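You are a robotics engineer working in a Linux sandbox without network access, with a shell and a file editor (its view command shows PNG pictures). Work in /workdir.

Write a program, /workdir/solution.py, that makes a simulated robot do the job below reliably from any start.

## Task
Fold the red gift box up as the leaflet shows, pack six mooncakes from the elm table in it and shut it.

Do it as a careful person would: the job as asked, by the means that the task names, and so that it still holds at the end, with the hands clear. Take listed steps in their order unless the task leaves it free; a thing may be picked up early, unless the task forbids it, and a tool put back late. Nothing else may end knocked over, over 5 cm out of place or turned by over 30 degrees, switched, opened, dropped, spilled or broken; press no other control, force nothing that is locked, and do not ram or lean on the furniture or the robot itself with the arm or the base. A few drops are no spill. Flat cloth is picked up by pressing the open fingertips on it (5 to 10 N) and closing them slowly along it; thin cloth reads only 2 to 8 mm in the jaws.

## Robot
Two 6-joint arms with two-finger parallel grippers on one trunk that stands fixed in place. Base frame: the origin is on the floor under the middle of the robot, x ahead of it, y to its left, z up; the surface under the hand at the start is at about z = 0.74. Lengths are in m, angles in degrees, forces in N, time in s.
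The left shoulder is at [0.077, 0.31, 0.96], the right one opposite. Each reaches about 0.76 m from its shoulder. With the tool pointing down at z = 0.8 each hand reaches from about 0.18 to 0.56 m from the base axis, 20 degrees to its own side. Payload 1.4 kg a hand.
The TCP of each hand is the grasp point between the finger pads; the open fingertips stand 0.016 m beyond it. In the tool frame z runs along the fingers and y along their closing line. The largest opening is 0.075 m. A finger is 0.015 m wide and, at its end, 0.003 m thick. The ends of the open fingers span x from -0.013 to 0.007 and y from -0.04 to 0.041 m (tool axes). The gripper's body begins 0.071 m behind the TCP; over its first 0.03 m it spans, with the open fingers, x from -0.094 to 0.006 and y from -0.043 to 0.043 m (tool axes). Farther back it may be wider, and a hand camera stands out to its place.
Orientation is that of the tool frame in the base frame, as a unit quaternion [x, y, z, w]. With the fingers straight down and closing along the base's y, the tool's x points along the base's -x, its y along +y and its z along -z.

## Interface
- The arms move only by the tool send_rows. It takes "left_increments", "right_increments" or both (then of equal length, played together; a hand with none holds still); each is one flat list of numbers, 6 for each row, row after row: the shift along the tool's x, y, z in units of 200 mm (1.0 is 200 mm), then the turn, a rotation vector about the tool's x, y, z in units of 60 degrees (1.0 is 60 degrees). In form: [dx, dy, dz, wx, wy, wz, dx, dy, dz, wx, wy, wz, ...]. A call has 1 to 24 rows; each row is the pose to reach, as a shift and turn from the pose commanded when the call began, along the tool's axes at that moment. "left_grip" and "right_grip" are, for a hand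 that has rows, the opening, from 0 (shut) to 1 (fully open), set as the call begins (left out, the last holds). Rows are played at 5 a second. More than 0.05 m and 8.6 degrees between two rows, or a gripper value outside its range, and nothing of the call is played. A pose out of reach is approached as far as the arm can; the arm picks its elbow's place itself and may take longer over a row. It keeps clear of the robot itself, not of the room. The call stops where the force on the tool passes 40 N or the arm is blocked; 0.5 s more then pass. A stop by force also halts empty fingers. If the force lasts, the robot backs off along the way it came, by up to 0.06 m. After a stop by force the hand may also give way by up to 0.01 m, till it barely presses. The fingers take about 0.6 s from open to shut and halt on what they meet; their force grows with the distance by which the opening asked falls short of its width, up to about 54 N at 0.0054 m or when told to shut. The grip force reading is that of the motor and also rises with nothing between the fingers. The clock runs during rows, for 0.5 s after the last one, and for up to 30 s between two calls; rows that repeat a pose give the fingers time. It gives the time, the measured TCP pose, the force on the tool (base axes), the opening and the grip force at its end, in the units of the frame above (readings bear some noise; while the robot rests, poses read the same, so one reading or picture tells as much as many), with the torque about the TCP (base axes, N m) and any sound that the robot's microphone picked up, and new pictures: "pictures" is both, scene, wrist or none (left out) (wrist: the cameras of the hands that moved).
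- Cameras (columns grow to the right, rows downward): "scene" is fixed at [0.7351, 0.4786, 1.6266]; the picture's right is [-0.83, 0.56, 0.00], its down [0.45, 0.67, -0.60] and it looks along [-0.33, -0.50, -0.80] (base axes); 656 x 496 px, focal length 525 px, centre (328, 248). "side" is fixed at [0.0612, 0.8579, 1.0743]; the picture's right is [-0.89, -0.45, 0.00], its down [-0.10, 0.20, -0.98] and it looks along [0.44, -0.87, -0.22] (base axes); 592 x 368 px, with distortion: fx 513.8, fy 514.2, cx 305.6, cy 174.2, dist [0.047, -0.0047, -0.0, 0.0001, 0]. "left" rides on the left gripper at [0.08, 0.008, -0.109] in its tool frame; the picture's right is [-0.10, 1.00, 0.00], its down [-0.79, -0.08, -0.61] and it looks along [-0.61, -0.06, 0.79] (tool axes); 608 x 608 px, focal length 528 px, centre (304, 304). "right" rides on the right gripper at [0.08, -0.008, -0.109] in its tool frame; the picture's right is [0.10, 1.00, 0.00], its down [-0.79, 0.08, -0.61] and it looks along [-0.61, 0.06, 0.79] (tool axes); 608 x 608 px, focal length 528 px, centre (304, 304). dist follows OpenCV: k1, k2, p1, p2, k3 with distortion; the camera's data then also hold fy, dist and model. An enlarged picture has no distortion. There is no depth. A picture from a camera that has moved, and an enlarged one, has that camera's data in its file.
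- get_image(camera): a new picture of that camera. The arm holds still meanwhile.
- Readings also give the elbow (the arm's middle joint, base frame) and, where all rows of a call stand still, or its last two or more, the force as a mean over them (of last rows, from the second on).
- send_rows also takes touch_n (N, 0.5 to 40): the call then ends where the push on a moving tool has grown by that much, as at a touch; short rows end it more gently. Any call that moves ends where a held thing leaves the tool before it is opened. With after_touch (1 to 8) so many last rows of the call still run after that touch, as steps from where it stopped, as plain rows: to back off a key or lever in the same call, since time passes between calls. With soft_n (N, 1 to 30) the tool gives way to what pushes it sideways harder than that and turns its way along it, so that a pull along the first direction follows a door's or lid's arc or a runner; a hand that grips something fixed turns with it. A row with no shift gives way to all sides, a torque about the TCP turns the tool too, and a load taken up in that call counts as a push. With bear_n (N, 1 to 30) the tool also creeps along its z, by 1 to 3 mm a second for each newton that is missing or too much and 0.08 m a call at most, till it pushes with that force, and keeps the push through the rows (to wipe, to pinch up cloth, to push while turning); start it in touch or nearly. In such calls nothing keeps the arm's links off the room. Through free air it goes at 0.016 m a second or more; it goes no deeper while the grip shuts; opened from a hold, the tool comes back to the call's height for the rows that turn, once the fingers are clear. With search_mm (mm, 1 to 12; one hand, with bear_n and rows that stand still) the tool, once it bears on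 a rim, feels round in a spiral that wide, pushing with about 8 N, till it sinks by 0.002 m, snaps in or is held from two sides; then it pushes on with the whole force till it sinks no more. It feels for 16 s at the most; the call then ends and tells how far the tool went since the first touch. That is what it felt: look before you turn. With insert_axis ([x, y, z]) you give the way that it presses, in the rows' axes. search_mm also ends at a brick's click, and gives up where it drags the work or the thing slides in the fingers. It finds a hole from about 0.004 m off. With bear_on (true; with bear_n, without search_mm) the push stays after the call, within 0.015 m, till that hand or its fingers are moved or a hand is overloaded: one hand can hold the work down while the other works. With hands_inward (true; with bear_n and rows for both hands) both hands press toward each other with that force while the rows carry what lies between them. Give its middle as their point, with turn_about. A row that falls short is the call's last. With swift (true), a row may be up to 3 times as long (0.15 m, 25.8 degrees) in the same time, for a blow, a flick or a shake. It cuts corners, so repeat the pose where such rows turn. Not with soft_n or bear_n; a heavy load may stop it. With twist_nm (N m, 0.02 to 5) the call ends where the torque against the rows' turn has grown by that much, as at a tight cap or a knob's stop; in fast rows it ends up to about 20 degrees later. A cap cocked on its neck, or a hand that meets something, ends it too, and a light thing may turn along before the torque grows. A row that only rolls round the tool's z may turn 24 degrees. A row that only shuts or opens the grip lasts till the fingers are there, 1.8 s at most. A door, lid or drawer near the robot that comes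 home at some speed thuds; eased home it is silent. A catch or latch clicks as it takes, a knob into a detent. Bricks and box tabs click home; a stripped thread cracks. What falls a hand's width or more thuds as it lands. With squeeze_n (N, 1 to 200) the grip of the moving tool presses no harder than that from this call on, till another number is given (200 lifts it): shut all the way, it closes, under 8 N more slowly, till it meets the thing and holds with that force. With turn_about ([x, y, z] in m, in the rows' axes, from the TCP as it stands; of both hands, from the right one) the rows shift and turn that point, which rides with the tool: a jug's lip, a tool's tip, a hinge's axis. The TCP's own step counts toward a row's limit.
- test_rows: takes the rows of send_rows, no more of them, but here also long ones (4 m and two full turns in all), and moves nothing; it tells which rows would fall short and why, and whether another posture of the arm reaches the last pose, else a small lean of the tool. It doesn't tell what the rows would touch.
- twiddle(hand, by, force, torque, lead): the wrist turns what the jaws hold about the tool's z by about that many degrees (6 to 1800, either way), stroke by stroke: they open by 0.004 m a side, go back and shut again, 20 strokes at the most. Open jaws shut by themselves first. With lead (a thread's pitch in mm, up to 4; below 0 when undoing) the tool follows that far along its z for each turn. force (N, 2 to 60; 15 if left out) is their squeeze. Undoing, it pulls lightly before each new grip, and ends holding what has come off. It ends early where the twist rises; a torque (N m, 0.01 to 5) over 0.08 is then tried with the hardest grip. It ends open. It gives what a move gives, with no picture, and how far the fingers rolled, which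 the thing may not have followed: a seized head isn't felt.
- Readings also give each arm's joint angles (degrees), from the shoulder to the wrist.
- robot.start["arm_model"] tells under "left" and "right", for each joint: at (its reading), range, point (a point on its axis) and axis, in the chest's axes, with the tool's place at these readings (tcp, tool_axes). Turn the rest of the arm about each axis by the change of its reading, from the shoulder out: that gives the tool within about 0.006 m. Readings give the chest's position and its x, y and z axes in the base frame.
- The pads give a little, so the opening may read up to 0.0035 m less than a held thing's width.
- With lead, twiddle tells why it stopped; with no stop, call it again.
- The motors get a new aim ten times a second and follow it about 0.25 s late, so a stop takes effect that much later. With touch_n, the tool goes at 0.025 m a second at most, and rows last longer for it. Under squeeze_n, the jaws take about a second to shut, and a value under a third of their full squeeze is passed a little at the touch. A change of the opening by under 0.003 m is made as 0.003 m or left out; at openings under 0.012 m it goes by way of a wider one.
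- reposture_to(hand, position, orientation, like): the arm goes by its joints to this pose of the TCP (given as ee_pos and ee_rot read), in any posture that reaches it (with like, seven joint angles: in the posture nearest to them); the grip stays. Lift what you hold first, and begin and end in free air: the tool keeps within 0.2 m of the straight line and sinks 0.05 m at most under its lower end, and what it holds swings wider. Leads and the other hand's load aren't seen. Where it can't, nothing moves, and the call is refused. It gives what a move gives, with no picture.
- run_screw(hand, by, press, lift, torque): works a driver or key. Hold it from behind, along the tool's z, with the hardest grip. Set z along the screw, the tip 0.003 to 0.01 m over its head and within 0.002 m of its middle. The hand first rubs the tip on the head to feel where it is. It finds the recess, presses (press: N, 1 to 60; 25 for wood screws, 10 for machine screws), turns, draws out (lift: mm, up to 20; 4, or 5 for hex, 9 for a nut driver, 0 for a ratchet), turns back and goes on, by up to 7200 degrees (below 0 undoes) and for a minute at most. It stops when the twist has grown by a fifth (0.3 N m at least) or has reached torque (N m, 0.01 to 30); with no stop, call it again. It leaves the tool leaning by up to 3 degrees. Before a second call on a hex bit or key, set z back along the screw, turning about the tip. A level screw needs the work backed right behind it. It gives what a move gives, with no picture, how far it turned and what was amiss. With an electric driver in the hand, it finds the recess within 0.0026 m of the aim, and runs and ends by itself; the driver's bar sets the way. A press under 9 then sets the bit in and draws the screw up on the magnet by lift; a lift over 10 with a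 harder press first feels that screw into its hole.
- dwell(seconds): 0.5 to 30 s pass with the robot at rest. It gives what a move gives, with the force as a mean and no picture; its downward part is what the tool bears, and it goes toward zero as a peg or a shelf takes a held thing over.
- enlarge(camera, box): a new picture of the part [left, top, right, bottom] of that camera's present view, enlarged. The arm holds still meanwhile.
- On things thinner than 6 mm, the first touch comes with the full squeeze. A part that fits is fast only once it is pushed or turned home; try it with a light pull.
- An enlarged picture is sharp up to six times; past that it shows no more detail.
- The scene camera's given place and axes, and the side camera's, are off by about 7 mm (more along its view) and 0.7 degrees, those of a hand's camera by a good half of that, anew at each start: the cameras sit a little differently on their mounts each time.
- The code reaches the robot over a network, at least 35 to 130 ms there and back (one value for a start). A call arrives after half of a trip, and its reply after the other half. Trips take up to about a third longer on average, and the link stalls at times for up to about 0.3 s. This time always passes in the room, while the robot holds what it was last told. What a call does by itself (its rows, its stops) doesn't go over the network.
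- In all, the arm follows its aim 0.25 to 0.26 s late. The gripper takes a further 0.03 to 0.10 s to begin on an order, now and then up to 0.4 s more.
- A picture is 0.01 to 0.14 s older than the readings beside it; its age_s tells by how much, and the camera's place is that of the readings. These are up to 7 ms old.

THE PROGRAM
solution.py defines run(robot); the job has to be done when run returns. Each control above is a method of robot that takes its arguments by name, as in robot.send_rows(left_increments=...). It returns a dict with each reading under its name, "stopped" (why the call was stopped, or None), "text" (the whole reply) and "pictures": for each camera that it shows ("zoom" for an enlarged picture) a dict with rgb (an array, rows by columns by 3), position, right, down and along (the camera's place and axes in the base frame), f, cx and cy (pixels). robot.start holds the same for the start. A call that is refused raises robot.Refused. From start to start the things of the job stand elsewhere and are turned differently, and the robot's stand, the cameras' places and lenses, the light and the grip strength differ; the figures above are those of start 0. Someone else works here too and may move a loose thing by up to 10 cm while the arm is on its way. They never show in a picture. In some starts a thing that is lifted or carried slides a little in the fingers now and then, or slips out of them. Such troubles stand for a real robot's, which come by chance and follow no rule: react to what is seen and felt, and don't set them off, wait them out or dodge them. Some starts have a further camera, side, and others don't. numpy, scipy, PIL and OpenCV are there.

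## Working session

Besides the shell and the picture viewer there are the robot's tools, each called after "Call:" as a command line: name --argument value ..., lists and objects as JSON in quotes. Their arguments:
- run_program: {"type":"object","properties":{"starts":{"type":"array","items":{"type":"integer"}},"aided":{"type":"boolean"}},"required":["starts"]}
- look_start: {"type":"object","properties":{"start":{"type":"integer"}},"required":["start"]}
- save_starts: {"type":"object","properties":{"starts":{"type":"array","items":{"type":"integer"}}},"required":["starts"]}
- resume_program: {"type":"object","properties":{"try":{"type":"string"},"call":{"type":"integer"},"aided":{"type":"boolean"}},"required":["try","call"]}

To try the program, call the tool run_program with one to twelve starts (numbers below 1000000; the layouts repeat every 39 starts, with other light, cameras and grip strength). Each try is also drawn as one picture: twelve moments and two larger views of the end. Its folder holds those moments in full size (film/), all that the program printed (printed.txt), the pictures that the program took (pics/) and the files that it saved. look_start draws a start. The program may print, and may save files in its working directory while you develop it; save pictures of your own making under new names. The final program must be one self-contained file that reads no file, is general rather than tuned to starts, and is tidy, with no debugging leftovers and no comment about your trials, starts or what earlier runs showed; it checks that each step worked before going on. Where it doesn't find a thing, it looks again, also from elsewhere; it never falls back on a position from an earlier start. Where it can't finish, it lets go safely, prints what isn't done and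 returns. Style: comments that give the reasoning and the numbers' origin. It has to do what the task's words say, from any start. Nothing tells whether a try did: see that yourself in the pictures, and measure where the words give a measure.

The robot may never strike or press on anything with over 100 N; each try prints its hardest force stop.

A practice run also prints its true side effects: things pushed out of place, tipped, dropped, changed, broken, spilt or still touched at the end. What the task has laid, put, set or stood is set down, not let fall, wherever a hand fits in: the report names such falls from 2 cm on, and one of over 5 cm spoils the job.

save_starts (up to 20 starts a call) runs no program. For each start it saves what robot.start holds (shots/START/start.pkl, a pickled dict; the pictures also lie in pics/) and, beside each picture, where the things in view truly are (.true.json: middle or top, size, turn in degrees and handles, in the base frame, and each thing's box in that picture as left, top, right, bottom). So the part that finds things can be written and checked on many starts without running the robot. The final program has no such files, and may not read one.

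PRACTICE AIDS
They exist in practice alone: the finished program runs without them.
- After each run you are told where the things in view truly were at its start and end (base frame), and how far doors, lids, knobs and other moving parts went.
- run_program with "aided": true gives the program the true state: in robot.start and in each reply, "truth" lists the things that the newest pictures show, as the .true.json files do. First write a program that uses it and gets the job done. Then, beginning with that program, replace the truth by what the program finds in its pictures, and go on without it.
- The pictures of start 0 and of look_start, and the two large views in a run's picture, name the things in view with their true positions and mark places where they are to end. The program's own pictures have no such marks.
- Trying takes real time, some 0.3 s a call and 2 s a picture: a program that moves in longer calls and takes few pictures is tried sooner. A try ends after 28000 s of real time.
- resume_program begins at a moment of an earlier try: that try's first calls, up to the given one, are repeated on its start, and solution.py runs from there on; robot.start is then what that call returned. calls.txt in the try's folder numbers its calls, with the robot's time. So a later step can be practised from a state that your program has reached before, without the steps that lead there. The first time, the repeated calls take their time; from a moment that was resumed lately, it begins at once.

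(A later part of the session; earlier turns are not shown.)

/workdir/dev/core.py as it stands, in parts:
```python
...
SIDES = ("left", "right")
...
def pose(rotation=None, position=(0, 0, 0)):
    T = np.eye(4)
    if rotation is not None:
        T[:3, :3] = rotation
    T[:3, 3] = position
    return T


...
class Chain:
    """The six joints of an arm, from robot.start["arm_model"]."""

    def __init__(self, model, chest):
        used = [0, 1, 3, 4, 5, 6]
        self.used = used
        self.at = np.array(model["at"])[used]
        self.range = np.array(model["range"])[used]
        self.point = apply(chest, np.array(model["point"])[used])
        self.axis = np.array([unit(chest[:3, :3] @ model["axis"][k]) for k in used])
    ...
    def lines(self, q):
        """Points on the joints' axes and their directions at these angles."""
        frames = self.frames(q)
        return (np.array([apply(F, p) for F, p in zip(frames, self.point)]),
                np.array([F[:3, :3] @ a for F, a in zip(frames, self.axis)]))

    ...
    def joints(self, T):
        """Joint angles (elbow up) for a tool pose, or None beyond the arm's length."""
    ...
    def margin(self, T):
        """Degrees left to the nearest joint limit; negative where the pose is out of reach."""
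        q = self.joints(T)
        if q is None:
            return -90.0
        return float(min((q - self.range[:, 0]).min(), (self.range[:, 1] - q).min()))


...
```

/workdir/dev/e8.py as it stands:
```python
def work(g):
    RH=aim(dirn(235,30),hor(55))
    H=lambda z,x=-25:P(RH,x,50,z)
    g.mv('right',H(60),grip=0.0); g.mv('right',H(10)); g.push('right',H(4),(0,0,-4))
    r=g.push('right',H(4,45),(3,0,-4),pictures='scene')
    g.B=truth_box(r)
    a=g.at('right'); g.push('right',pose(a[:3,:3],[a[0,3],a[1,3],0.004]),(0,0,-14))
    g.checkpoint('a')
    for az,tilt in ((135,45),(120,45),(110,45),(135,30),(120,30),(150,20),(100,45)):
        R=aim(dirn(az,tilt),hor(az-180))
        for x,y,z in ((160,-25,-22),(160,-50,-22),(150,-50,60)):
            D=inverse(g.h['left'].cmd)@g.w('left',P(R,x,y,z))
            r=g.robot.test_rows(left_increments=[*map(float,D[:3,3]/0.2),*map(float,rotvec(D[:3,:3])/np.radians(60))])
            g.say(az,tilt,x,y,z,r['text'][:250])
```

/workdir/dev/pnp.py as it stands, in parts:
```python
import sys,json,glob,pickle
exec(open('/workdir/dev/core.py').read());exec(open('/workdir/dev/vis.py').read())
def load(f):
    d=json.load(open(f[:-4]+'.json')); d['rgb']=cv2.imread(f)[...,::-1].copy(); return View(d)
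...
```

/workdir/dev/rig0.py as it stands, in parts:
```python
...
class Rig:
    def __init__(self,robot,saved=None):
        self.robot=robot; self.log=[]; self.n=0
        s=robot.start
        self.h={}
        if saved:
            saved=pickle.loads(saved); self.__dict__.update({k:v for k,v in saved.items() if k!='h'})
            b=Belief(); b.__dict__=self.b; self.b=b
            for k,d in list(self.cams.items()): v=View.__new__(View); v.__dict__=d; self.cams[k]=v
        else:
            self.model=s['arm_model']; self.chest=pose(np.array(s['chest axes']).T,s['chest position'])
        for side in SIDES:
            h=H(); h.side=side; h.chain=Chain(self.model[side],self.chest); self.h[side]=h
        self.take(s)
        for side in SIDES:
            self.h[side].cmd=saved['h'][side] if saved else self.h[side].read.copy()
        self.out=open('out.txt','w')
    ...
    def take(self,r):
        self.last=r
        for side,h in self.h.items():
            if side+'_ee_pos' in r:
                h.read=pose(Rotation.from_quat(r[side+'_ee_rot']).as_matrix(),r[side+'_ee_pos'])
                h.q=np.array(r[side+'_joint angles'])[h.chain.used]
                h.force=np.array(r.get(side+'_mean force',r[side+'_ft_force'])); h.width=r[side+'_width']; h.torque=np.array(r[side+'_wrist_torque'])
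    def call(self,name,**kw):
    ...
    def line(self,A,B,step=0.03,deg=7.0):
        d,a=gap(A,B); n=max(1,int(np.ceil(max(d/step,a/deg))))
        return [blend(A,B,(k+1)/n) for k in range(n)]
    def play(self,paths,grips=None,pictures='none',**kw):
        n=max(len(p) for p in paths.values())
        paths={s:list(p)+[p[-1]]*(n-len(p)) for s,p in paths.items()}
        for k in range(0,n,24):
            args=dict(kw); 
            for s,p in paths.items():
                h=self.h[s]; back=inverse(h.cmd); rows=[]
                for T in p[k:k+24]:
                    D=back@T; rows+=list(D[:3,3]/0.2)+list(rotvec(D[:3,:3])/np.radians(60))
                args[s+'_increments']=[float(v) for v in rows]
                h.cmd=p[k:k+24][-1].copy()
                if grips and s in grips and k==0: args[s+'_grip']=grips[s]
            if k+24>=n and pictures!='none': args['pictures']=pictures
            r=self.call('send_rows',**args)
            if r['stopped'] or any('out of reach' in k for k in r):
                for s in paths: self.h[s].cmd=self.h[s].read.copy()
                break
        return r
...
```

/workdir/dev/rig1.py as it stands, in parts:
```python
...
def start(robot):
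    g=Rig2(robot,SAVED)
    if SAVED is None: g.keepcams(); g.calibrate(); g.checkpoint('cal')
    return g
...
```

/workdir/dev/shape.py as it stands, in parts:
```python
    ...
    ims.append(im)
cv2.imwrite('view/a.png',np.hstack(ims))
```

```bash
cd /workdir && cat > dev/stiff2.py <<'E'
exec(open('/workdir/dev/core.py').read())
import pickle,glob
import matplotlib; matplotlib.use('Agg'); import matplotlib.pyplot as plt
s=pickle.load(open('shots/32/start.pkl','rb'))
chest=pose(np.array(s['chest axes']).T,s['chest position'])
ch={k:Chain(s['arm_model'][k],chest) for k in SIDES}
D=[];T=[];M=[]
for f in sorted(glob.glob('runs/*_start32/log.pkl')):
    L=pickle.load(open(f,'rb'))
    for prev,e in zip(L,L[1:]):
        if e['name']!='send_rows' or any('out of reach' in k for k in e['r']): continue
        for side in SIDES:
            if side+'_increments' not in e['kw']: continue
            c=ch[side]; qc=c.joints(e['cmd'][side]); qr=c.joints(e['read'][side])
            if qc is None or qr is None: continue
            p,a=c.lines(qr); F=np.array(e['r'][side+'_ft_force']); Mo=np.array(e['r'][side+'_wrist_torque'])
            tau=np.cross(a,e['read'][side][:3,3]-p)@F+a@Mo
            D.append(qc-qr); T.append(-tau); M.append(side=='left')
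D=np.array(D);T=np.array(T);M=np.array(M)
fig,ax=plt.subplots(2,3,figsize=(15,8))
for j,a in enumerate(ax.ravel()):
    a.plot(D[M,j],T[M,j],'.',D[~M,j],T[~M,j],'.'); k=np.polyfit(np.radians(D[:,j]),T[:,j],1); a.set_title('J%d K=%.1f'%(j+1,k[0])); a.grid()
plt.tight_layout(); plt.savefig('view/a.png',dpi=80)
E
python3 dev/stiff2.py
```

```text
Traceback (most recent call last):
  File "/workdir/dev/stiff2.py", line 3, in <module>
    import matplotlib; matplotlib.use('Agg'); import matplotlib.pyplot as plt
    ^^^^^^^^^^^^^^^^^
ModuleNotFoundError: No module named 'matplotlib'
```

View /workdir/view/a.png

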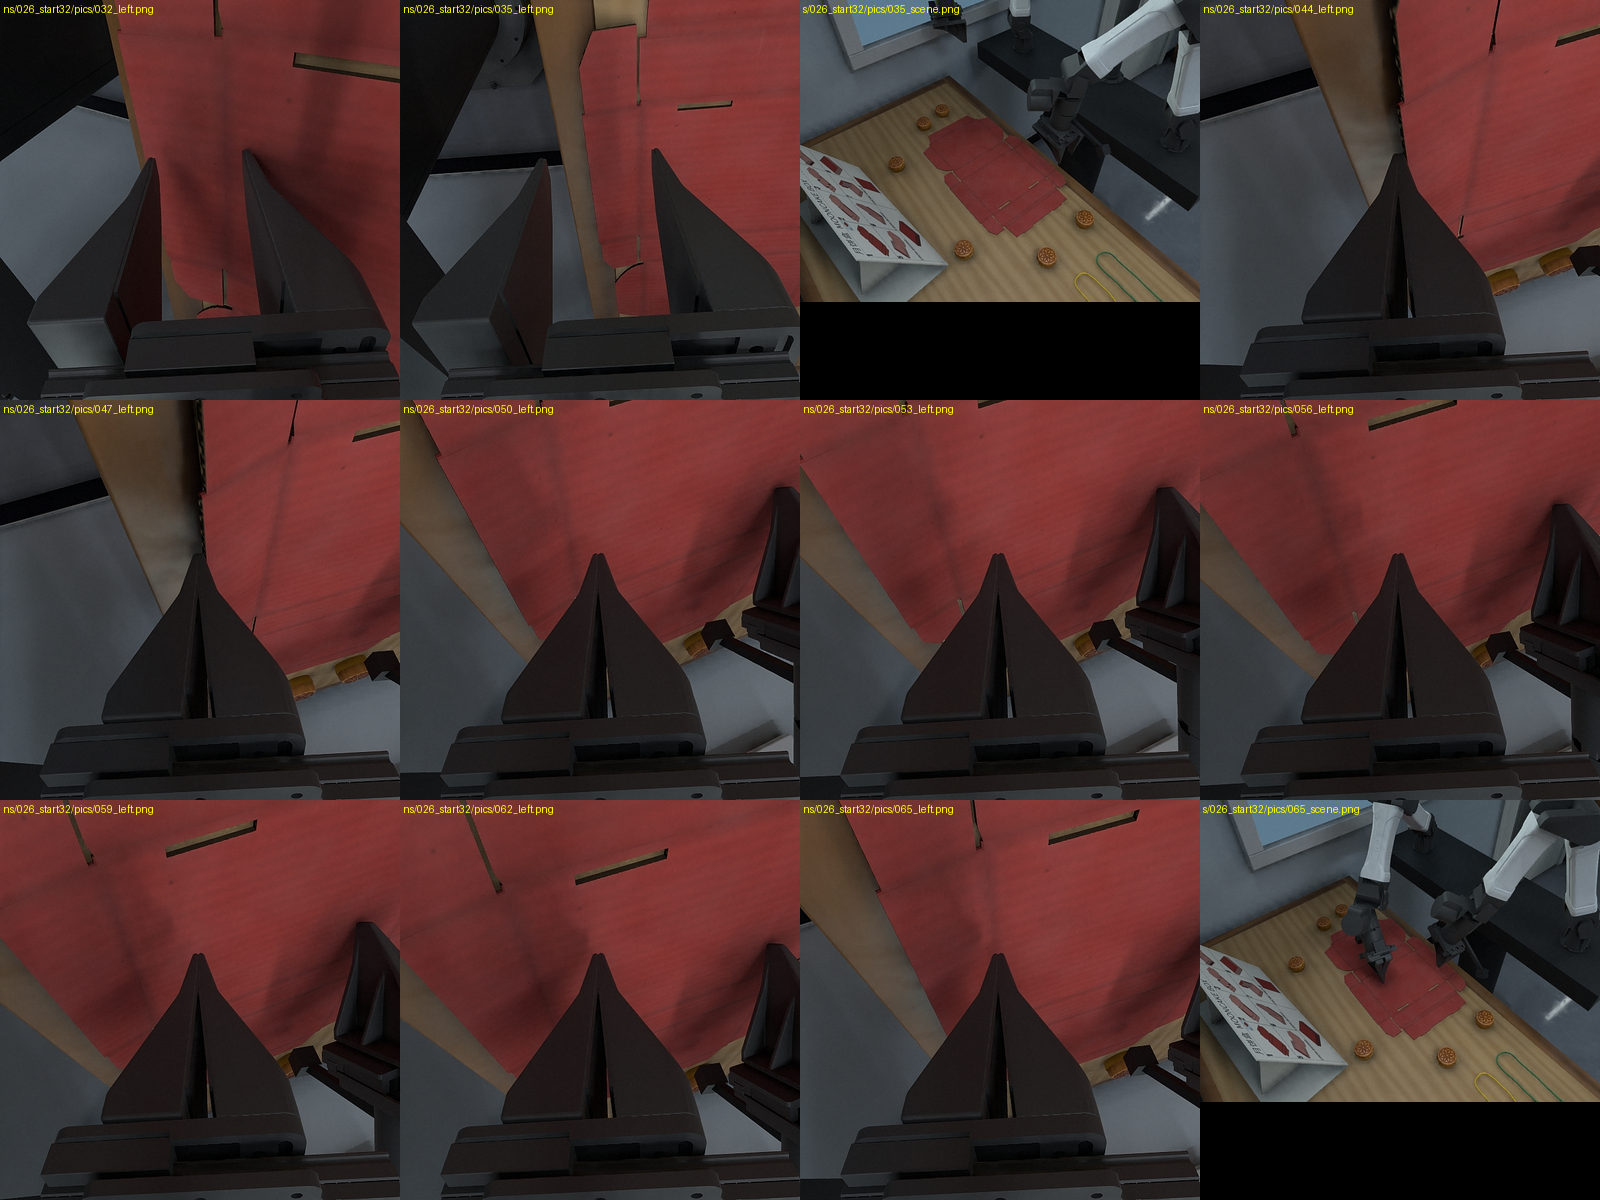

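```bash
cd /workdir && cat > dev/plot.py <<'E'
import numpy as np,cv2
def scatter(series,title='',w=480,h=340):
    im=np.full((h,w,3),255,np.uint8)
    xs=np.concatenate([np.ravel(s[0]) for s in series]);ys=np.concatenate([np.ravel(s[1]) for s in series])
    x0,x1,y0,y1=xs.min(),xs.max()+1e-9,ys.min(),ys.max()+1e-9
    px=lambda x:int(40+(x-x0)/(x1-x0)*(w-50));py=lambda y:int(h-20-(y-y0)/(y1-y0)*(h-40))
    def ticks(a,b):
        s=10**np.floor(np.log10((b-a)/4));s*=min([1,2,5,10],key=lambda k:abs((b-a)/s/k-6));return np.arange(np.ceil(a/s),np.floor(b/s)+1)*s
    for t in ticks(x0,x1): cv2.line(im,(px(t),20),(px(t),h-20),(215,)*3);cv2.putText(im,'%g'%round(t,6),(px(t)-8,h-5),0,.38,(0,0,0))
    for t in ticks(y0,y1): cv2.line(im,(40,py(t)),(w-10,py(t)),(215,)*3);cv2.putText(im,'%g'%round(t,6),(2,py(t)+4),0,.38,(0,0,0))
    for s,c in zip(series,[(200,60,0),(0,60,220),(0,150,0),(150,0,150),(0,150,150),(0,0,0)]*9):
        for x,y in zip(np.ravel(s[0]),np.ravel(s[1])): cv2.circle(im,(px(x),py(y)),2,c,-1)
    cv2.putText(im,title,(45,14),0,.45,(0,0,0));return im
def grid(ims,cols,f='/workdir/view/a.png'):
    ims=list(ims)+[ims[0]*0]*(-len(ims)%cols)
    cv2.imwrite(f,np.vstack([np.hstack(ims[i:i+cols]) for i in range(0,len(ims),cols)]))
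E
sed -i '/matplotlib/d; /^fig,ax/,$d' dev/stiff2.py && cat >> dev/stiff2.py <<'E'
from plot import *
grid([scatter([(D[M,j],T[M,j]),(D[~M,j],T[~M,j])],'J%d K=%.1f'%(j+1,np.polyfit(np.radians(D[:,j]),T[:,j],1)[0])) for j in range(6)],3)
E
python3 dev/stiff2.py
```

```text
(no output)
```

View /workdir/view/a.png

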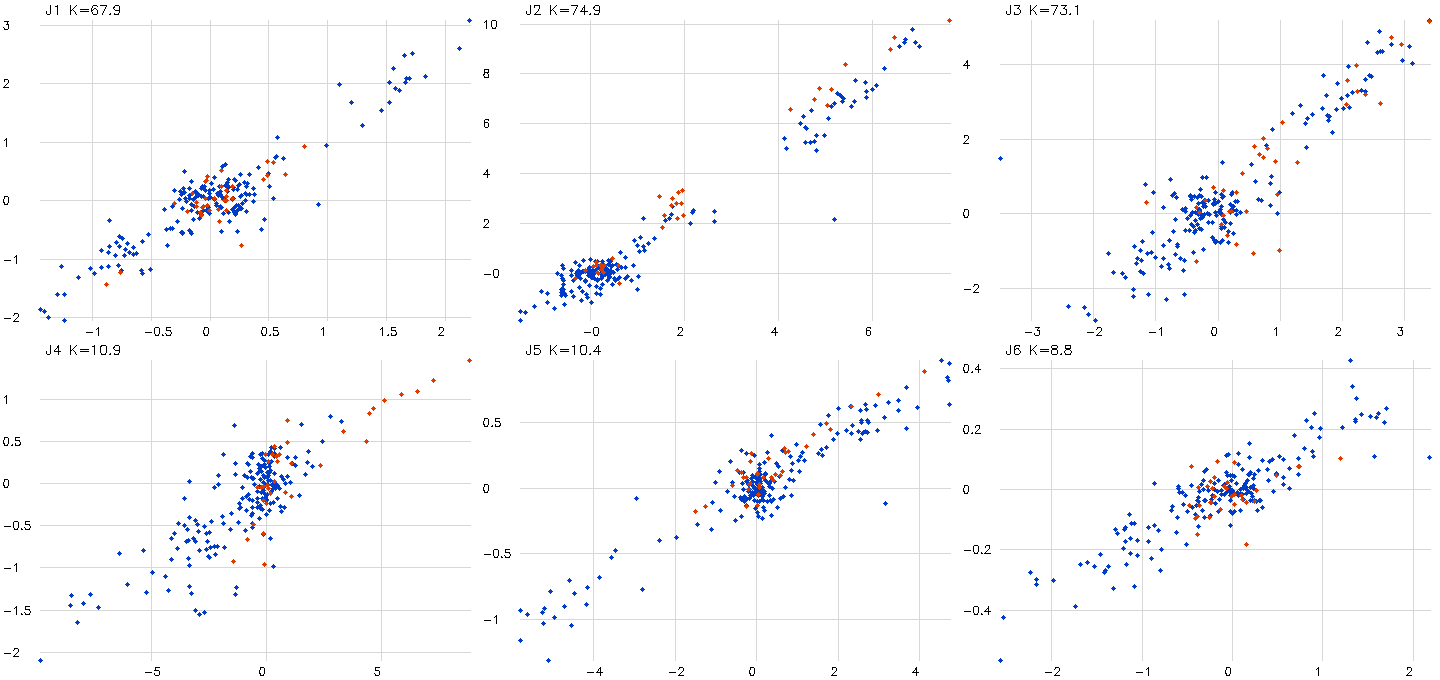

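```bash
cd /workdir; ls -la dev; ls
```

```text
total 172
drwxr-xr-x 2 agent agent 4096 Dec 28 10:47 .
drwxr-xr-x 8 agent agent 4096 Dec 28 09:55 ..
-rw-r--r-- 1 agent agent  896 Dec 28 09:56 apex.py
-rw-r--r-- 1 agent agent 1513 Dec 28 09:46 ba.py
-rw-r--r-- 1 agent agent 6707 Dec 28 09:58 core.py
-rw-r--r-- 1 agent agent 1218 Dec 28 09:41 e1.py
-rw-r--r-- 1 agent agent 1393 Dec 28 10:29 e10.py
-rw-r--r-- 1 agent agent  729 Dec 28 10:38 e11.py
-rw-r--r-- 1 agent agent 1284 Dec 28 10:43 e12.py
-rw-r--r-- 1 agent agent  963 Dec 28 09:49 e2.py
-rw-r--r-- 1 agent agent 1049 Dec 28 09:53 e3.py
-rw-r--r-- 1 agent agent 1159 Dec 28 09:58 e4.py
-rw-r--r-- 1 agent agent  890 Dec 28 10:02 e5.py
-rw-r--r-- 1 agent agent  764 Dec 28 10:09 e6.py
-rw-r--r-- 1 agent agent  496 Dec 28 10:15 e7.py
-rw-r--r-- 1 agent agent  769 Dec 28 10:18 e8.py
-rw-r--r-- 1 agent agent  906 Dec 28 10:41 e9.py
-rw-r--r-- 1 agent agent 5776 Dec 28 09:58 est.py
-rw-r--r-- 1 agent agent 2386 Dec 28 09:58 flat.py
-rw-r--r-- 1 agent agent 1134 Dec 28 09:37 geo.py
-rw-r--r-- 1 agent agent 1987 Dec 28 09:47 kin.py
-rwxr-xr-x 1 agent agent  334 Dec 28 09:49 last.sh
-rw-r--r-- 1 agent agent 1019 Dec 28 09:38 leaf.py
-rwxr-xr-x 1 agent agent  166 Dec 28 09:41 mk.sh
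-rw-r--r-- 1 agent agent 3991 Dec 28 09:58 model.py
-rw-r--r-- 1 agent agent  758 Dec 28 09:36 mont.py
-rw-r--r-- 1 agent agent 1210 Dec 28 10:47 plot.py
-rw-r--r-- 1 agent agent 3873 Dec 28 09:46 pnp.py
-rw-r--r-- 1 agent agent  919 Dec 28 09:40 rect.py
-rw-r--r-- 1 agent agent 4320 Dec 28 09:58 rig0.py
-rw-r--r-- 1 agent agent 4201 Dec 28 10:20 rig1.py
-rw-r--r-- 1 agent agent 1039 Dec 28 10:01 shape.py
-rw-r--r-- 1 agent agent 1235 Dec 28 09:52 stiff.py
-rw-r--r-- 1 agent agent 1092 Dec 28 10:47 stiff2.py
-rw-r--r-- 1 agent agent  913 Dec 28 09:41 t1.py
-rw-r--r-- 1 agent agent  769 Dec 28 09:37 tab.py
-rw-r--r-- 1 agent agent  745 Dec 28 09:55 top.py
-rw-r--r-- 1 agent agent 3036 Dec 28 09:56 vis.py
-rwxr-xr-x 1 agent agent  320 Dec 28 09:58 x.sh
dev
pics
runs
shots
solution.py
start0
view
```

```bash
cd /workdir/dev; cat core.py model.py rig0.py rig1.py x.sh last.sh
```

```text
import numpy as np
import cv2
from scipy.optimize import least_squares
from scipy.spatial.transform import Rotation

X, Y, Z = np.eye(3)
SIDES = ("left", "right")


def unit(v):
    v = np.asarray(v, float)
    return v / np.linalg.norm(v)


def rot(vector):
    """Rotation matrix of a rotation vector in radians."""
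    return cv2.Rodrigues(np.asarray(vector, float))[0]


def turn(axis, degrees):
    return rot(unit(axis) * np.radians(degrees))


def rotvec(matrix):
    return Rotation.from_matrix(matrix).as_rotvec()


def pose(rotation=None, position=(0, 0, 0)):
    T = np.eye(4)
    if rotation is not None:
        T[:3, :3] = rotation
    T[:3, 3] = position
    return T


def inverse(T):
    return pose(T[:3, :3].T, -T[:3, :3].T @ T[:3, 3])


def apply(T, points):
    return np.asarray(points, float) @ T[:3, :3].T + T[:3, 3]


def about(point, rotation):
    """The motion that turns about a point."""
    point = np.asarray(point, float)
    return pose(rotation, point - rotation @ point)


def nudge(six):
    return pose(rot(six[3:6]), six[:3])


def blend(A, B, share):
    R = A[:3, :3] @ rot(share * rotvec(A[:3, :3].T @ B[:3, :3]))
    return pose(R, A[:3, 3] + share * (B[:3, 3] - A[:3, 3]))


def gap(A, B):
    """Distance in metres and angle in degrees between two poses."""
    return (np.linalg.norm(A[:3, 3] - B[:3, 3]),
            np.degrees(np.linalg.norm(rotvec(A[:3, :3].T @ B[:3, :3]))))


def aim(along, camera_side):
    """Tool axes with the fingers along a direction and the tool's x (the camera) toward a side."""
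    z = unit(along)
    x = unit(np.asarray(camera_side, float) - z * np.dot(camera_side, z))
    return np.column_stack([x, np.cross(z, x), z])


def angle_about(a, b, axis):
    return np.degrees(np.arctan2(np.dot(np.cross(a, b), axis),
                                 np.dot(a, b) - np.dot(a, axis) * np.dot(b, axis)))


class Chain:
    """The six joints of an arm, from robot.start["arm_model"]."""

    def __init__(self, model, chest):
        used = [0, 1, 3, 4, 5, 6]
        self.used = used
        self.at = np.array(model["at"])[used]
        self.range = np.array(model["range"])[used]
        self.point = apply(chest, np.array(model["point"])[used])
        self.axis = np.array([unit(chest[:3, :3] @ model["axis"][k]) for k in used])
        axes = Rotation.from_matrix(np.array(model["tool_axes"]).T).as_matrix()
        self.tool = chest @ pose(axes, model["tcp"])
        p, a = self.point, self.axis
        # The last two axes meet in the wrist point, which makes the inverse a closed form.
        self.wrist = p[5] + a[5] * np.dot(p[4] - p[5], a[5])
        self.wrist_in_tool = apply(inverse(self.tool), self.wrist)

    def frames(self, q):
        T, out = np.eye(4), []
        for point, axis, angle in zip(self.point, self.axis, np.radians(q - self.at)):
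            T = T @ about(point, rot(axis * angle))
            out.append(T)
        return out

    def forward(self, q):
        return self.frames(q)[-1] @ self.tool

    def lines(self, q):
        """Points on the joints' axes and their directions at these angles."""
        frames = self.frames(q)
        return (np.array([apply(F, p) for F, p in zip(frames, self.point)]),
                np.array([F[:3, :3] @ a for F, a in zip(frames, self.axis)]))

    def weight_torques(self, q):
        """What each joint carries (N m), for the link masses of a light arm of this size."""
        p, a = self.lines(q)
        T = self.forward(q)
        centres = np.array([(p[1] + p[2]) / 2, (p[2] + p[3]) / 2, (p[3] + p[4]) / 2,
                            apply(T, self.wrist_in_tool), apply(T, [-0.044, 0, -0.09])])
        weights = -9.81 * np.outer([1.5, 1.0, 0.5, 0.4, 0.75], Z)
        return np.array([0.0] + [np.cross(centres[j - 1:] - p[j], weights[j - 1:]).sum(0) @ a[j]
                                 for j in range(1, 6)])

    def joints(self, T):
        """Joint angles (elbow up) for a tool pose, or None beyond the arm's length."""
        p, a = self.point, self.axis
        wrist = apply(T, self.wrist_in_tool)
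        q = np.zeros(6)
        q[0] = angle_about(self.wrist - p[0], wrist - p[0], a[0])
        back = about(p[0], turn(a[0], -q[0]))
        T, wrist, n = back @ T, apply(back, wrist), a[1]
        link = T[:3, 2] - n * np.dot(T[:3, 2], n)
        if np.linalg.norm(link) < 1e-3:
            return None
        pitch = angle_about(self.wrist - p[3], link, n)
        reach = wrist - turn(n, pitch) @ (self.wrist - p[3]) - p[1]
        upper, fore = p[2] - p[1], p[3] - p[2]
        lu, lf, d = (np.linalg.norm(np.cross(v, n)) for v in (upper, fore, reach))
        bend = (d * d - lu * lu - lf * lf) / (2 * lu * lf)
        if abs(bend) > 1:
            return None
        elbow = np.degrees(np.arccos(bend)) - angle_about(upper, fore, n)
        q[1] = angle_about(upper + turn(n, elbow) @ fore, reach, n)
        q[2] = elbow * np.sign(np.dot(a[2], n))
        q[3] = (pitch - q[1] - elbow) * np.sign(np.dot(a[3], n))
        R = turn(n, -pitch) @ T[:3, :3]
        q[4] = angle_about(self.tool[:3, 2], R[:, 2], a[4])
        q[5] = angle_about(self.tool[:3, 0], turn(a[4], -q[4]) @ R[:, 0], a[5])
        middle = self.range.mean(1)
        return (self.at + q - middle + 180) % 360 - 180 + middle

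    def margin(self, T):
        """Degrees left to the nearest joint limit; negative where the pose is out of reach."""
        q = self.joints(T)
        if q is None:
            return -90.0
        return float(min((q - self.range[:, 0]).min(), (self.range[:, 1] - q).min()))


class View:
    """A picture with its pinhole model; T is the camera's pose (x right, y down, z along)."""

    def __init__(self, data):
        self.rgb = data.get("rgb")
        self.f, self.centre = data["f"], np.array([data["cx"], data["cy"]], float)
        axes = np.column_stack([data["right"], data["down"], data["along"]])
        self.T = pose(Rotation.from_matrix(axes).as_matrix(), data["position"])

    def project(self, points, T=None):
        local = apply(inverse(self.T if T is None else T), points)
        # Pixel centres lie at whole numbers in the array, at halves in the camera's data.
        return self.f * local[..., :2] / np.maximum(local[..., 2:], 1e-3) + self.centre - 0.5

    def rays(self, pixels, T=None):
        flat = (np.asarray(pixels, float) + 0.5 - self.centre) / self.f
        local = np.concatenate([flat, np.ones_like(flat[..., :1])], -1)
        return local @ (self.T if T is None else T)[:3, :3].T

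    def on_level(self, pixels, height, T=None):
        T = self.T if T is None else T
        rays = self.rays(pixels, T)
        return T[:3, 3] + rays * (height - T[2, 3]) / rays[..., 2:]


# ---------------------------------------------------------------------------------------------
# The carton. Box frame: origin on the table under the middle of the floor panel, y toward the
# lid, z up. Outlines are the die line of the flat blank in mm; creases lie in the card's
# middle plane.

MM = 0.001
CARD = 2.7 * MM


def mirrored(half):
    return list(half) + [(-x, y) for x, y in half[::-1]]


def die_line():
    """name: (parent, point on the crease, crease axis that folds the panel up, outline)."""
    panels = {
        "floor": (None, (0, 0), X, mirrored([(96.4, -74.1), (96.4, 74.2)])),
        "front": ("floor", (0, -74.1), -X, mirrored([(97.9, -115.2), (97.9, -74.1)])),
        "rim": ("front", (0, -115.2), -X, mirrored([(94.1, -121.9), (94.1, -115.2)])),
        "inner": ("rim", (0, -121.9), -X, mirrored([(90.9, -162), (94.1, -121.9)])),
        "back": ("floor", (0, 74.2), X, mirrored([(96.4, 74.2), (96.4, 115.2)])),
        "lid": ("back", (0, 115.2), X, mirrored([(92.5, 115.2), (92.5, 253.1)])),
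        "flap": ("lid", (0, 253.1), X, mirrored([(87, 253.1), (75.5, 285.6)])),
    }
    halves = {
        "side": ("floor", (96.4, 0), -Y, [(96.4, -70.7), (137.5, -70.7), (137.5, 70.7), (96.4, 70.7)]),
        "front ear": ("side", (118, -70.7), -X,
                      [(100, -70.7), (100, -124.8), (125.7, -124.8), (135.6, -104.8), (135.6, -70.7)]),
        "back ear": ("side", (118, 70.7), X,
                     [(100, 70.7), (135.6, 70.7), (135.6, 98.9), (125.6, 118.8), (100, 118.8)]),
        "wing": ("lid", (92.2, 184), -Y, [(92.2, 121.1), (96.9, 122.1), (101.9, 124.4), (110.7, 132.9),
                                          (117.9, 143.5), (125, 157.4), (125, 233.5), (92.2, 245.9)]),
    }
    for name, (parent, (x, y), axis, outline) in halves.items():
        for s in (1, -1):
            panels[name, s] = ((parent, s) if parent in halves else parent, (s * x, y), axis * [1, s, 1],
                               [(s * a, b) for a, b in outline[::s]])
    return {name: (parent, np.array([*point, 1.35]) * MM, axis, np.array(outline) * MM)
            for name, (parent, point, axis, outline) in panels.items()}


PANELS = die_line()
NAMES = list(PANELS)
CREASES = NAMES[1:]


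def lineage(name):
    """The creases between a panel and the floor."""
    return [] if name == "floor" else [name] + lineage(PANELS[name][0])


def fold(angles):
    """Each panel's motion from its place in the flat blank, for crease angles in degrees."""
    out = {"floor": np.eye(4)}
    for name in CREASES:
        parent, point, axis, _ = PANELS[name]
        out[name] = out[parent] @ about(point, turn(axis, angles.get(name, 0.0)))
    return out


def cut_edges(spacing=3 * MM):
    """Points along the cut edges of the flat blank: place, outward normal, panel number."""
    def covered(p):
        return any(cv2.pointPolygonTest((o / MM).astype(np.float32), tuple(p / MM), False) >= 0
                   for *_, o in PANELS.values())

    def tab(name, p):
        return name == "inner" and p[1] < -161 * MM and 34 * MM < abs(p[0]) < 72 * MM

    lines = [(name, a, b) for name, (*_, o) in PANELS.items() for a, b in zip(o, np.roll(o, -1, 0))]
    rows = []
    for name, a, b in lines:
        count = int(np.linalg.norm(b - a) / spacing)
        normal = unit([b[1] - a[1], a[0] - b[0]])
        for share in (np.arange(count) + 0.5) / max(count, 1):
            p = a + share * (b - a)
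            if not covered(p + 2 * MM * normal) and not tab(name, p):
                rows.append([*p, *normal, NAMES.index(name)])
    for s in (1, -1):
        for x in s * np.arange(39, 69, 3) * MM:
            rows += [[x, -164.9 * MM, 0, -1, NAMES.index("inner")],
                     [x, -65.9 * MM, 0, -1, 0], [x, -70.7 * MM, 0, 1, 0]]
    rows = np.array(rows)
    flat = np.zeros((len(rows), 1))
    return np.hstack([rows[:, :2], flat]), np.hstack([rows[:, 2:4], flat]), rows[:, 4].astype(int)


EDGE_AT, EDGE_OUT, EDGE_PANEL = cut_edges()
import pickle
class H:
    pass
class Rig:
    def __init__(self,robot,saved=None):
        self.robot=robot; self.log=[]; self.n=0
        s=robot.start
        self.h={}
        if saved:
            saved=pickle.loads(saved); self.__dict__.update({k:v for k,v in saved.items() if k!='h'})
            b=Belief(); b.__dict__=self.b; self.b=b
            for k,d in list(self.cams.items()): v=View.__new__(View); v.__dict__=d; self.cams[k]=v
        else:
            self.model=s['arm_model']; self.chest=pose(np.array(s['chest axes']).T,s['chest position'])
        for side in SIDES:
            h=H(); h.side=side; h.chain=Chain(self.model[side],self.chest); self.h[side]=h
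        self.take(s)
        for side in SIDES:
            self.h[side].cmd=saved['h'][side] if saved else self.h[side].read.copy()
        self.out=open('out.txt','w')
    def say(self,*a):
        print(self.n,*[np.round(x,4).tolist() if isinstance(x,(np.ndarray,float,np.floating)) else x for x in a],file=self.out,flush=True)
    def checkpoint(self,name):
        d={k:v for k,v in self.__dict__.items() if k not in('robot','log','h','out','last')}
        d['h']={s:self.h[s].cmd for s in SIDES}
        d['b']=d['b'].__dict__; d['cams']={k:v.__dict__ for k,v in d['cams'].items()}; pickle.dump(d,open('cp_%s.pkl'%name,'wb')); self.say('checkpoint',name,'call',self.n)
    def take(self,r):
        self.last=r
        for side,h in self.h.items():
            if side+'_ee_pos' in r:
                h.read=pose(Rotation.from_quat(r[side+'_ee_rot']).as_matrix(),r[side+'_ee_pos'])
                h.q=np.array(r[side+'_joint angles'])[h.chain.used]
                h.force=np.array(r.get(side+'_mean force',r[side+'_ft_force'])); h.width=r[side+'_width']; h.torque=np.array(r[side+'_wrist_torque'])
    def call(self,name,**kw):
        r=getattr(self.robot,name)(**kw); self.n+=1
        self.take(r)
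        if r.get('stopped'): self.say('STOPPED',r['stopped'])
        for k in r:
            if 'sound' in k or 'heard' in k: self.say(k,r[k])
        self.log.append(dict(n=self.n,name=name,kw=kw,r={k:v for k,v in r.items() if k!='pictures'},cmd={s:h.cmd.copy() for s,h in self.h.items()},read={s:h.read.copy() for s,h in self.h.items()},q={s:h.q.copy() for s,h in self.h.items()}))
        return r
    def dump(self):
        pickle.dump(self.log,open('log.pkl','wb'))
    def line(self,A,B,step=0.03,deg=7.0):
        d,a=gap(A,B); n=max(1,int(np.ceil(max(d/step,a/deg))))
        return [blend(A,B,(k+1)/n) for k in range(n)]
    def play(self,paths,grips=None,pictures='none',**kw):
        n=max(len(p) for p in paths.values())
        paths={s:list(p)+[p[-1]]*(n-len(p)) for s,p in paths.items()}
        for k in range(0,n,24):
            args=dict(kw); 
            for s,p in paths.items():
                h=self.h[s]; back=inverse(h.cmd); rows=[]
                for T in p[k:k+24]:
                    D=back@T; rows+=list(D[:3,3]/0.2)+list(rotvec(D[:3,:3])/np.radians(60))
                args[s+'_increments']=[float(v) for v in rows]
                h.cmd=p[k:k+24][-1].copy()
                if grips and s in grips and k==0: args[s+'_grip']=grips[s]
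            if k+24>=n and pictures!='none': args['pictures']=pictures
            r=self.call('send_rows',**args)
            if r['stopped'] or any('out of reach' in k for k in r):
                for s in paths: self.h[s].cmd=self.h[s].read.copy()
                break
        return r
    def go(self,side,*targets,step=0.03,deg=7.0,grip=None,hold=0,**kw):
        path=[];A=self.h[side].cmd
        for T in targets:
            m=self.h[side].chain.margin(T)
            if m<0: self.say('UNREACHABLE',side,T[:3,3],m)
            path+=self.line(A,T,step,deg);A=T
        return self.play({side:path+[A]*hold},None if grip is None else {side:grip},**kw)
    def radial(self,side,p,tilt=0,roll=0,lean=0):
        c=self.h[side].chain
        u=np.array(p,float)-c.point[0];u[2]=0;u=unit(u)
        R=turn(u,lean)@aim(u*np.sin(np.radians(tilt))-Z*np.cos(np.radians(tilt)),-u)@turn(Z,roll)
        return pose(R,p)
def truth_box(r):
    for t in r['truth']:
        if t['name']=='red gift box': return pose(turn(Z,t['yaw']),[t['centre'][0],t['centre'][1],0.74])
def angles(r):
    return {t['name'][13:]:t['now'] for t in r.get('truth',[]) if 'now' in t}

KJ=np.array([80,80,80,18,18,18.])
TIP=pose(None,[0,0,0.016])
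def P(R,x,y,z): return pose(R,np.array([x,y,z])/1000)
def dirn(az,tilt):
    a,t=np.radians([az,tilt]); return np.array([np.cos(a)*np.sin(t),np.sin(a)*np.sin(t),-np.cos(t)])
def hor(az): return dirn(az,90)
class Short(Exception): pass
class Rig2(Rig):
    def view(self,cam,r=None):
        r=r or self.last; v=View(r['pictures'][cam]); v.hand=None
        if cam in SIDES:
            h=self.h[cam]; v.hand=h; v.q=h.chain.joints(h.read); v.mount=inverse(h.read)@v.T; v.width=h.width
        return v
    def fresh(self,side):
        i=self.b.part[side,'play']; self.b.x[i]=0; self.b.forget(i,self.b.spread[i])
    def calibrate(self):
        b=self.b=Belief(); B=truth_box(self.robot.start)
        b['box']=[*B[:3,3],0,0,np.arctan2(B[1,0],B[0,0])]; b.forget(b.part['box'],[.001,.001,.0005,.001,.001,.005])
        self.B=B
        for side,sg in (('left',1),('right',-1)):
            self.go(side,self.radial(side,[0.25,0.4*sg,0.95]))
        for side,sg in (('left',1),('right',-1)):
            for (y,z,tilt,roll) in ((40-sg*110,200,15,0),(40-sg*60,170,25,50*sg),(40-sg*110,130,15,-40*sg)):
                p=apply(B,[0,y/1000,z/1000]); p[0]=min(p[0],0.42)
                self.go(side,self.radial(side,p,tilt,roll),grip=1,hold=1,pictures='wrist')
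                self.fresh(side); v=self.view(side)
                self.say(side,b.see_fingertips(v),see_flat(b,v),np.degrees(b[side,'zero']).round(1),(b[side,'mount']*1000).round(1))
            self.fresh(side)
            self.go(side,self.radial(side,[0.25,0.4*sg,0.95]))
        self.B=b.box()
    def corr(self,side,T,sign):
        h=self.h[side]; q=h.chain.joints(T)
        if q is None: raise RuntimeError('unreachable %s %s'%(side,T[:3,3]))
        return h.chain.forward(q+sign*self.b.joint_errors(h,q))
    def w(self,side,T,F=(0,0,0),off=(0,0,0)):
        c=self.h[side].chain; W=self.corr(side,self.B@T@inverse(TIP),-1); q=c.joints(W); p,a=c.lines(q)
        return c.forward(q+np.degrees(np.cross(a,apply(W,TIP[:3,3]+off)-p)@(self.B[:3,:3]@np.array(F,float))/KJ))
    def at(self,side): return inverse(self.B)@self.corr(side,self.h[side].read,1)@TIP
    def check(self,r):
        bad=[v for k,v in r.items() if 'out of reach' in k]
        if bad: self.say('SHORT',bad); self.call('get_image',camera='scene'); raise Short()
    def mv(self,side,*Ts,quiet=False,**kw):
        r=self.go(side,*[self.w(side,T) for T in Ts],**kw); self.check(r)
        if not quiet: self.rep(side,r,Ts[-1])
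        return r
    def push(self,side,T,F,step=0.008,hold=1,off=(0,0,0),**kw):
        r=self.go(side,self.w(side,T,F,off),step=step,hold=hold,**kw); self.check(r); self.rep(side,r,T); return r
    def rep(self,side,r,T):
        a=self.at(side); tb=truth_box(r) if 'truth' in r else None
        self.say(side[0],(T[:3,3]*1000).round().astype(int),'err',((a-T)[:3,3]*1000).round(1),'F',(self.B[:3,:3].T@self.h[side].force).round(1),'M',(self.B[:3,:3].T@self.h[side].torque).round(2),'rot',np.degrees(rotvec(a[:3,:3]@T[:3,:3].T)).round(1),'w',round(self.h[side].width*1000,1),r.get(side+'_grasp_force'),{k:round(v) for k,v in angles(r).items() if abs(v)>0.5} or '',*(['box',((inverse(self.B)@tb)[:2,3]*1000).round().astype(int),round(angle_about(self.B[:3,0],tb[:3,0],Z)),[t['tilt'] for t in r['truth'] if t['name']=='red gift box'][0]] if tb is not None else []))
    def zoom(self,p,half=0.12,cam='scene'):
        v=View(self.robot.start['pictures'][cam]) if cam in self.robot.start.get('pictures',{}) and not hasattr(self,'cams') else self.cams[cam]
        w=apply(self.B,np.array(p)/1000); c=v.project(w); s=half*v.f/np.linalg.norm(w-v.T[:3,3])
        return self.call('enlarge',camera=cam,box=[float(x) for x in (c[0]-s*1.3,c[1]-s,c[0]+s*1.3,c[1]+s)])
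    def keepcams(self):
        self.cams={k:{a:b for a,b in v.items() if a!='rgb'} for k,v in self.robot.start['pictures'].items()}
        self.cams={k:View(v) for k,v in self.cams.items()}
def start(robot):
    g=Rig2(robot,SAVED)
    if SAVED is None: g.keepcams(); g.calibrate(); g.checkpoint('cal')
    return g
def run(robot):
    g=start(robot)
    try: work(g)
    except Short: pass
    finally: g.dump()
#!/bin/bash
# x.sh experiment.py [checkpoint.pkl] -> solution.py
cd /workdir
if [ -n "$2" ]; then python3 -c "print('SAVED=',open('$2','rb').read())" > /tmp/saved.py; else echo "SAVED=None" > /tmp/saved.py; fi
dev/mk.sh dev/core.py dev/model.py dev/vis.py dev/est.py dev/flat.py /tmp/saved.py dev/rig0.py dev/rig1.py $1
#!/bin/bash
# show out.txt of the newest run and a montage of its pictures matching pattern $1
cd /workdir; d=$(ls -d runs/* | sort -V | tail -1); echo $d; cat $d/out.txt | cut -c1-330; tail -5 $d/printed.txt
f=$(ls $d/pics/*.png | grep -v /000_ | grep -E "${1:-.}")
[ -n "$f" ] && python3 dev/mont.py view/a.png ${2:-4} ${3:-480} $f
```

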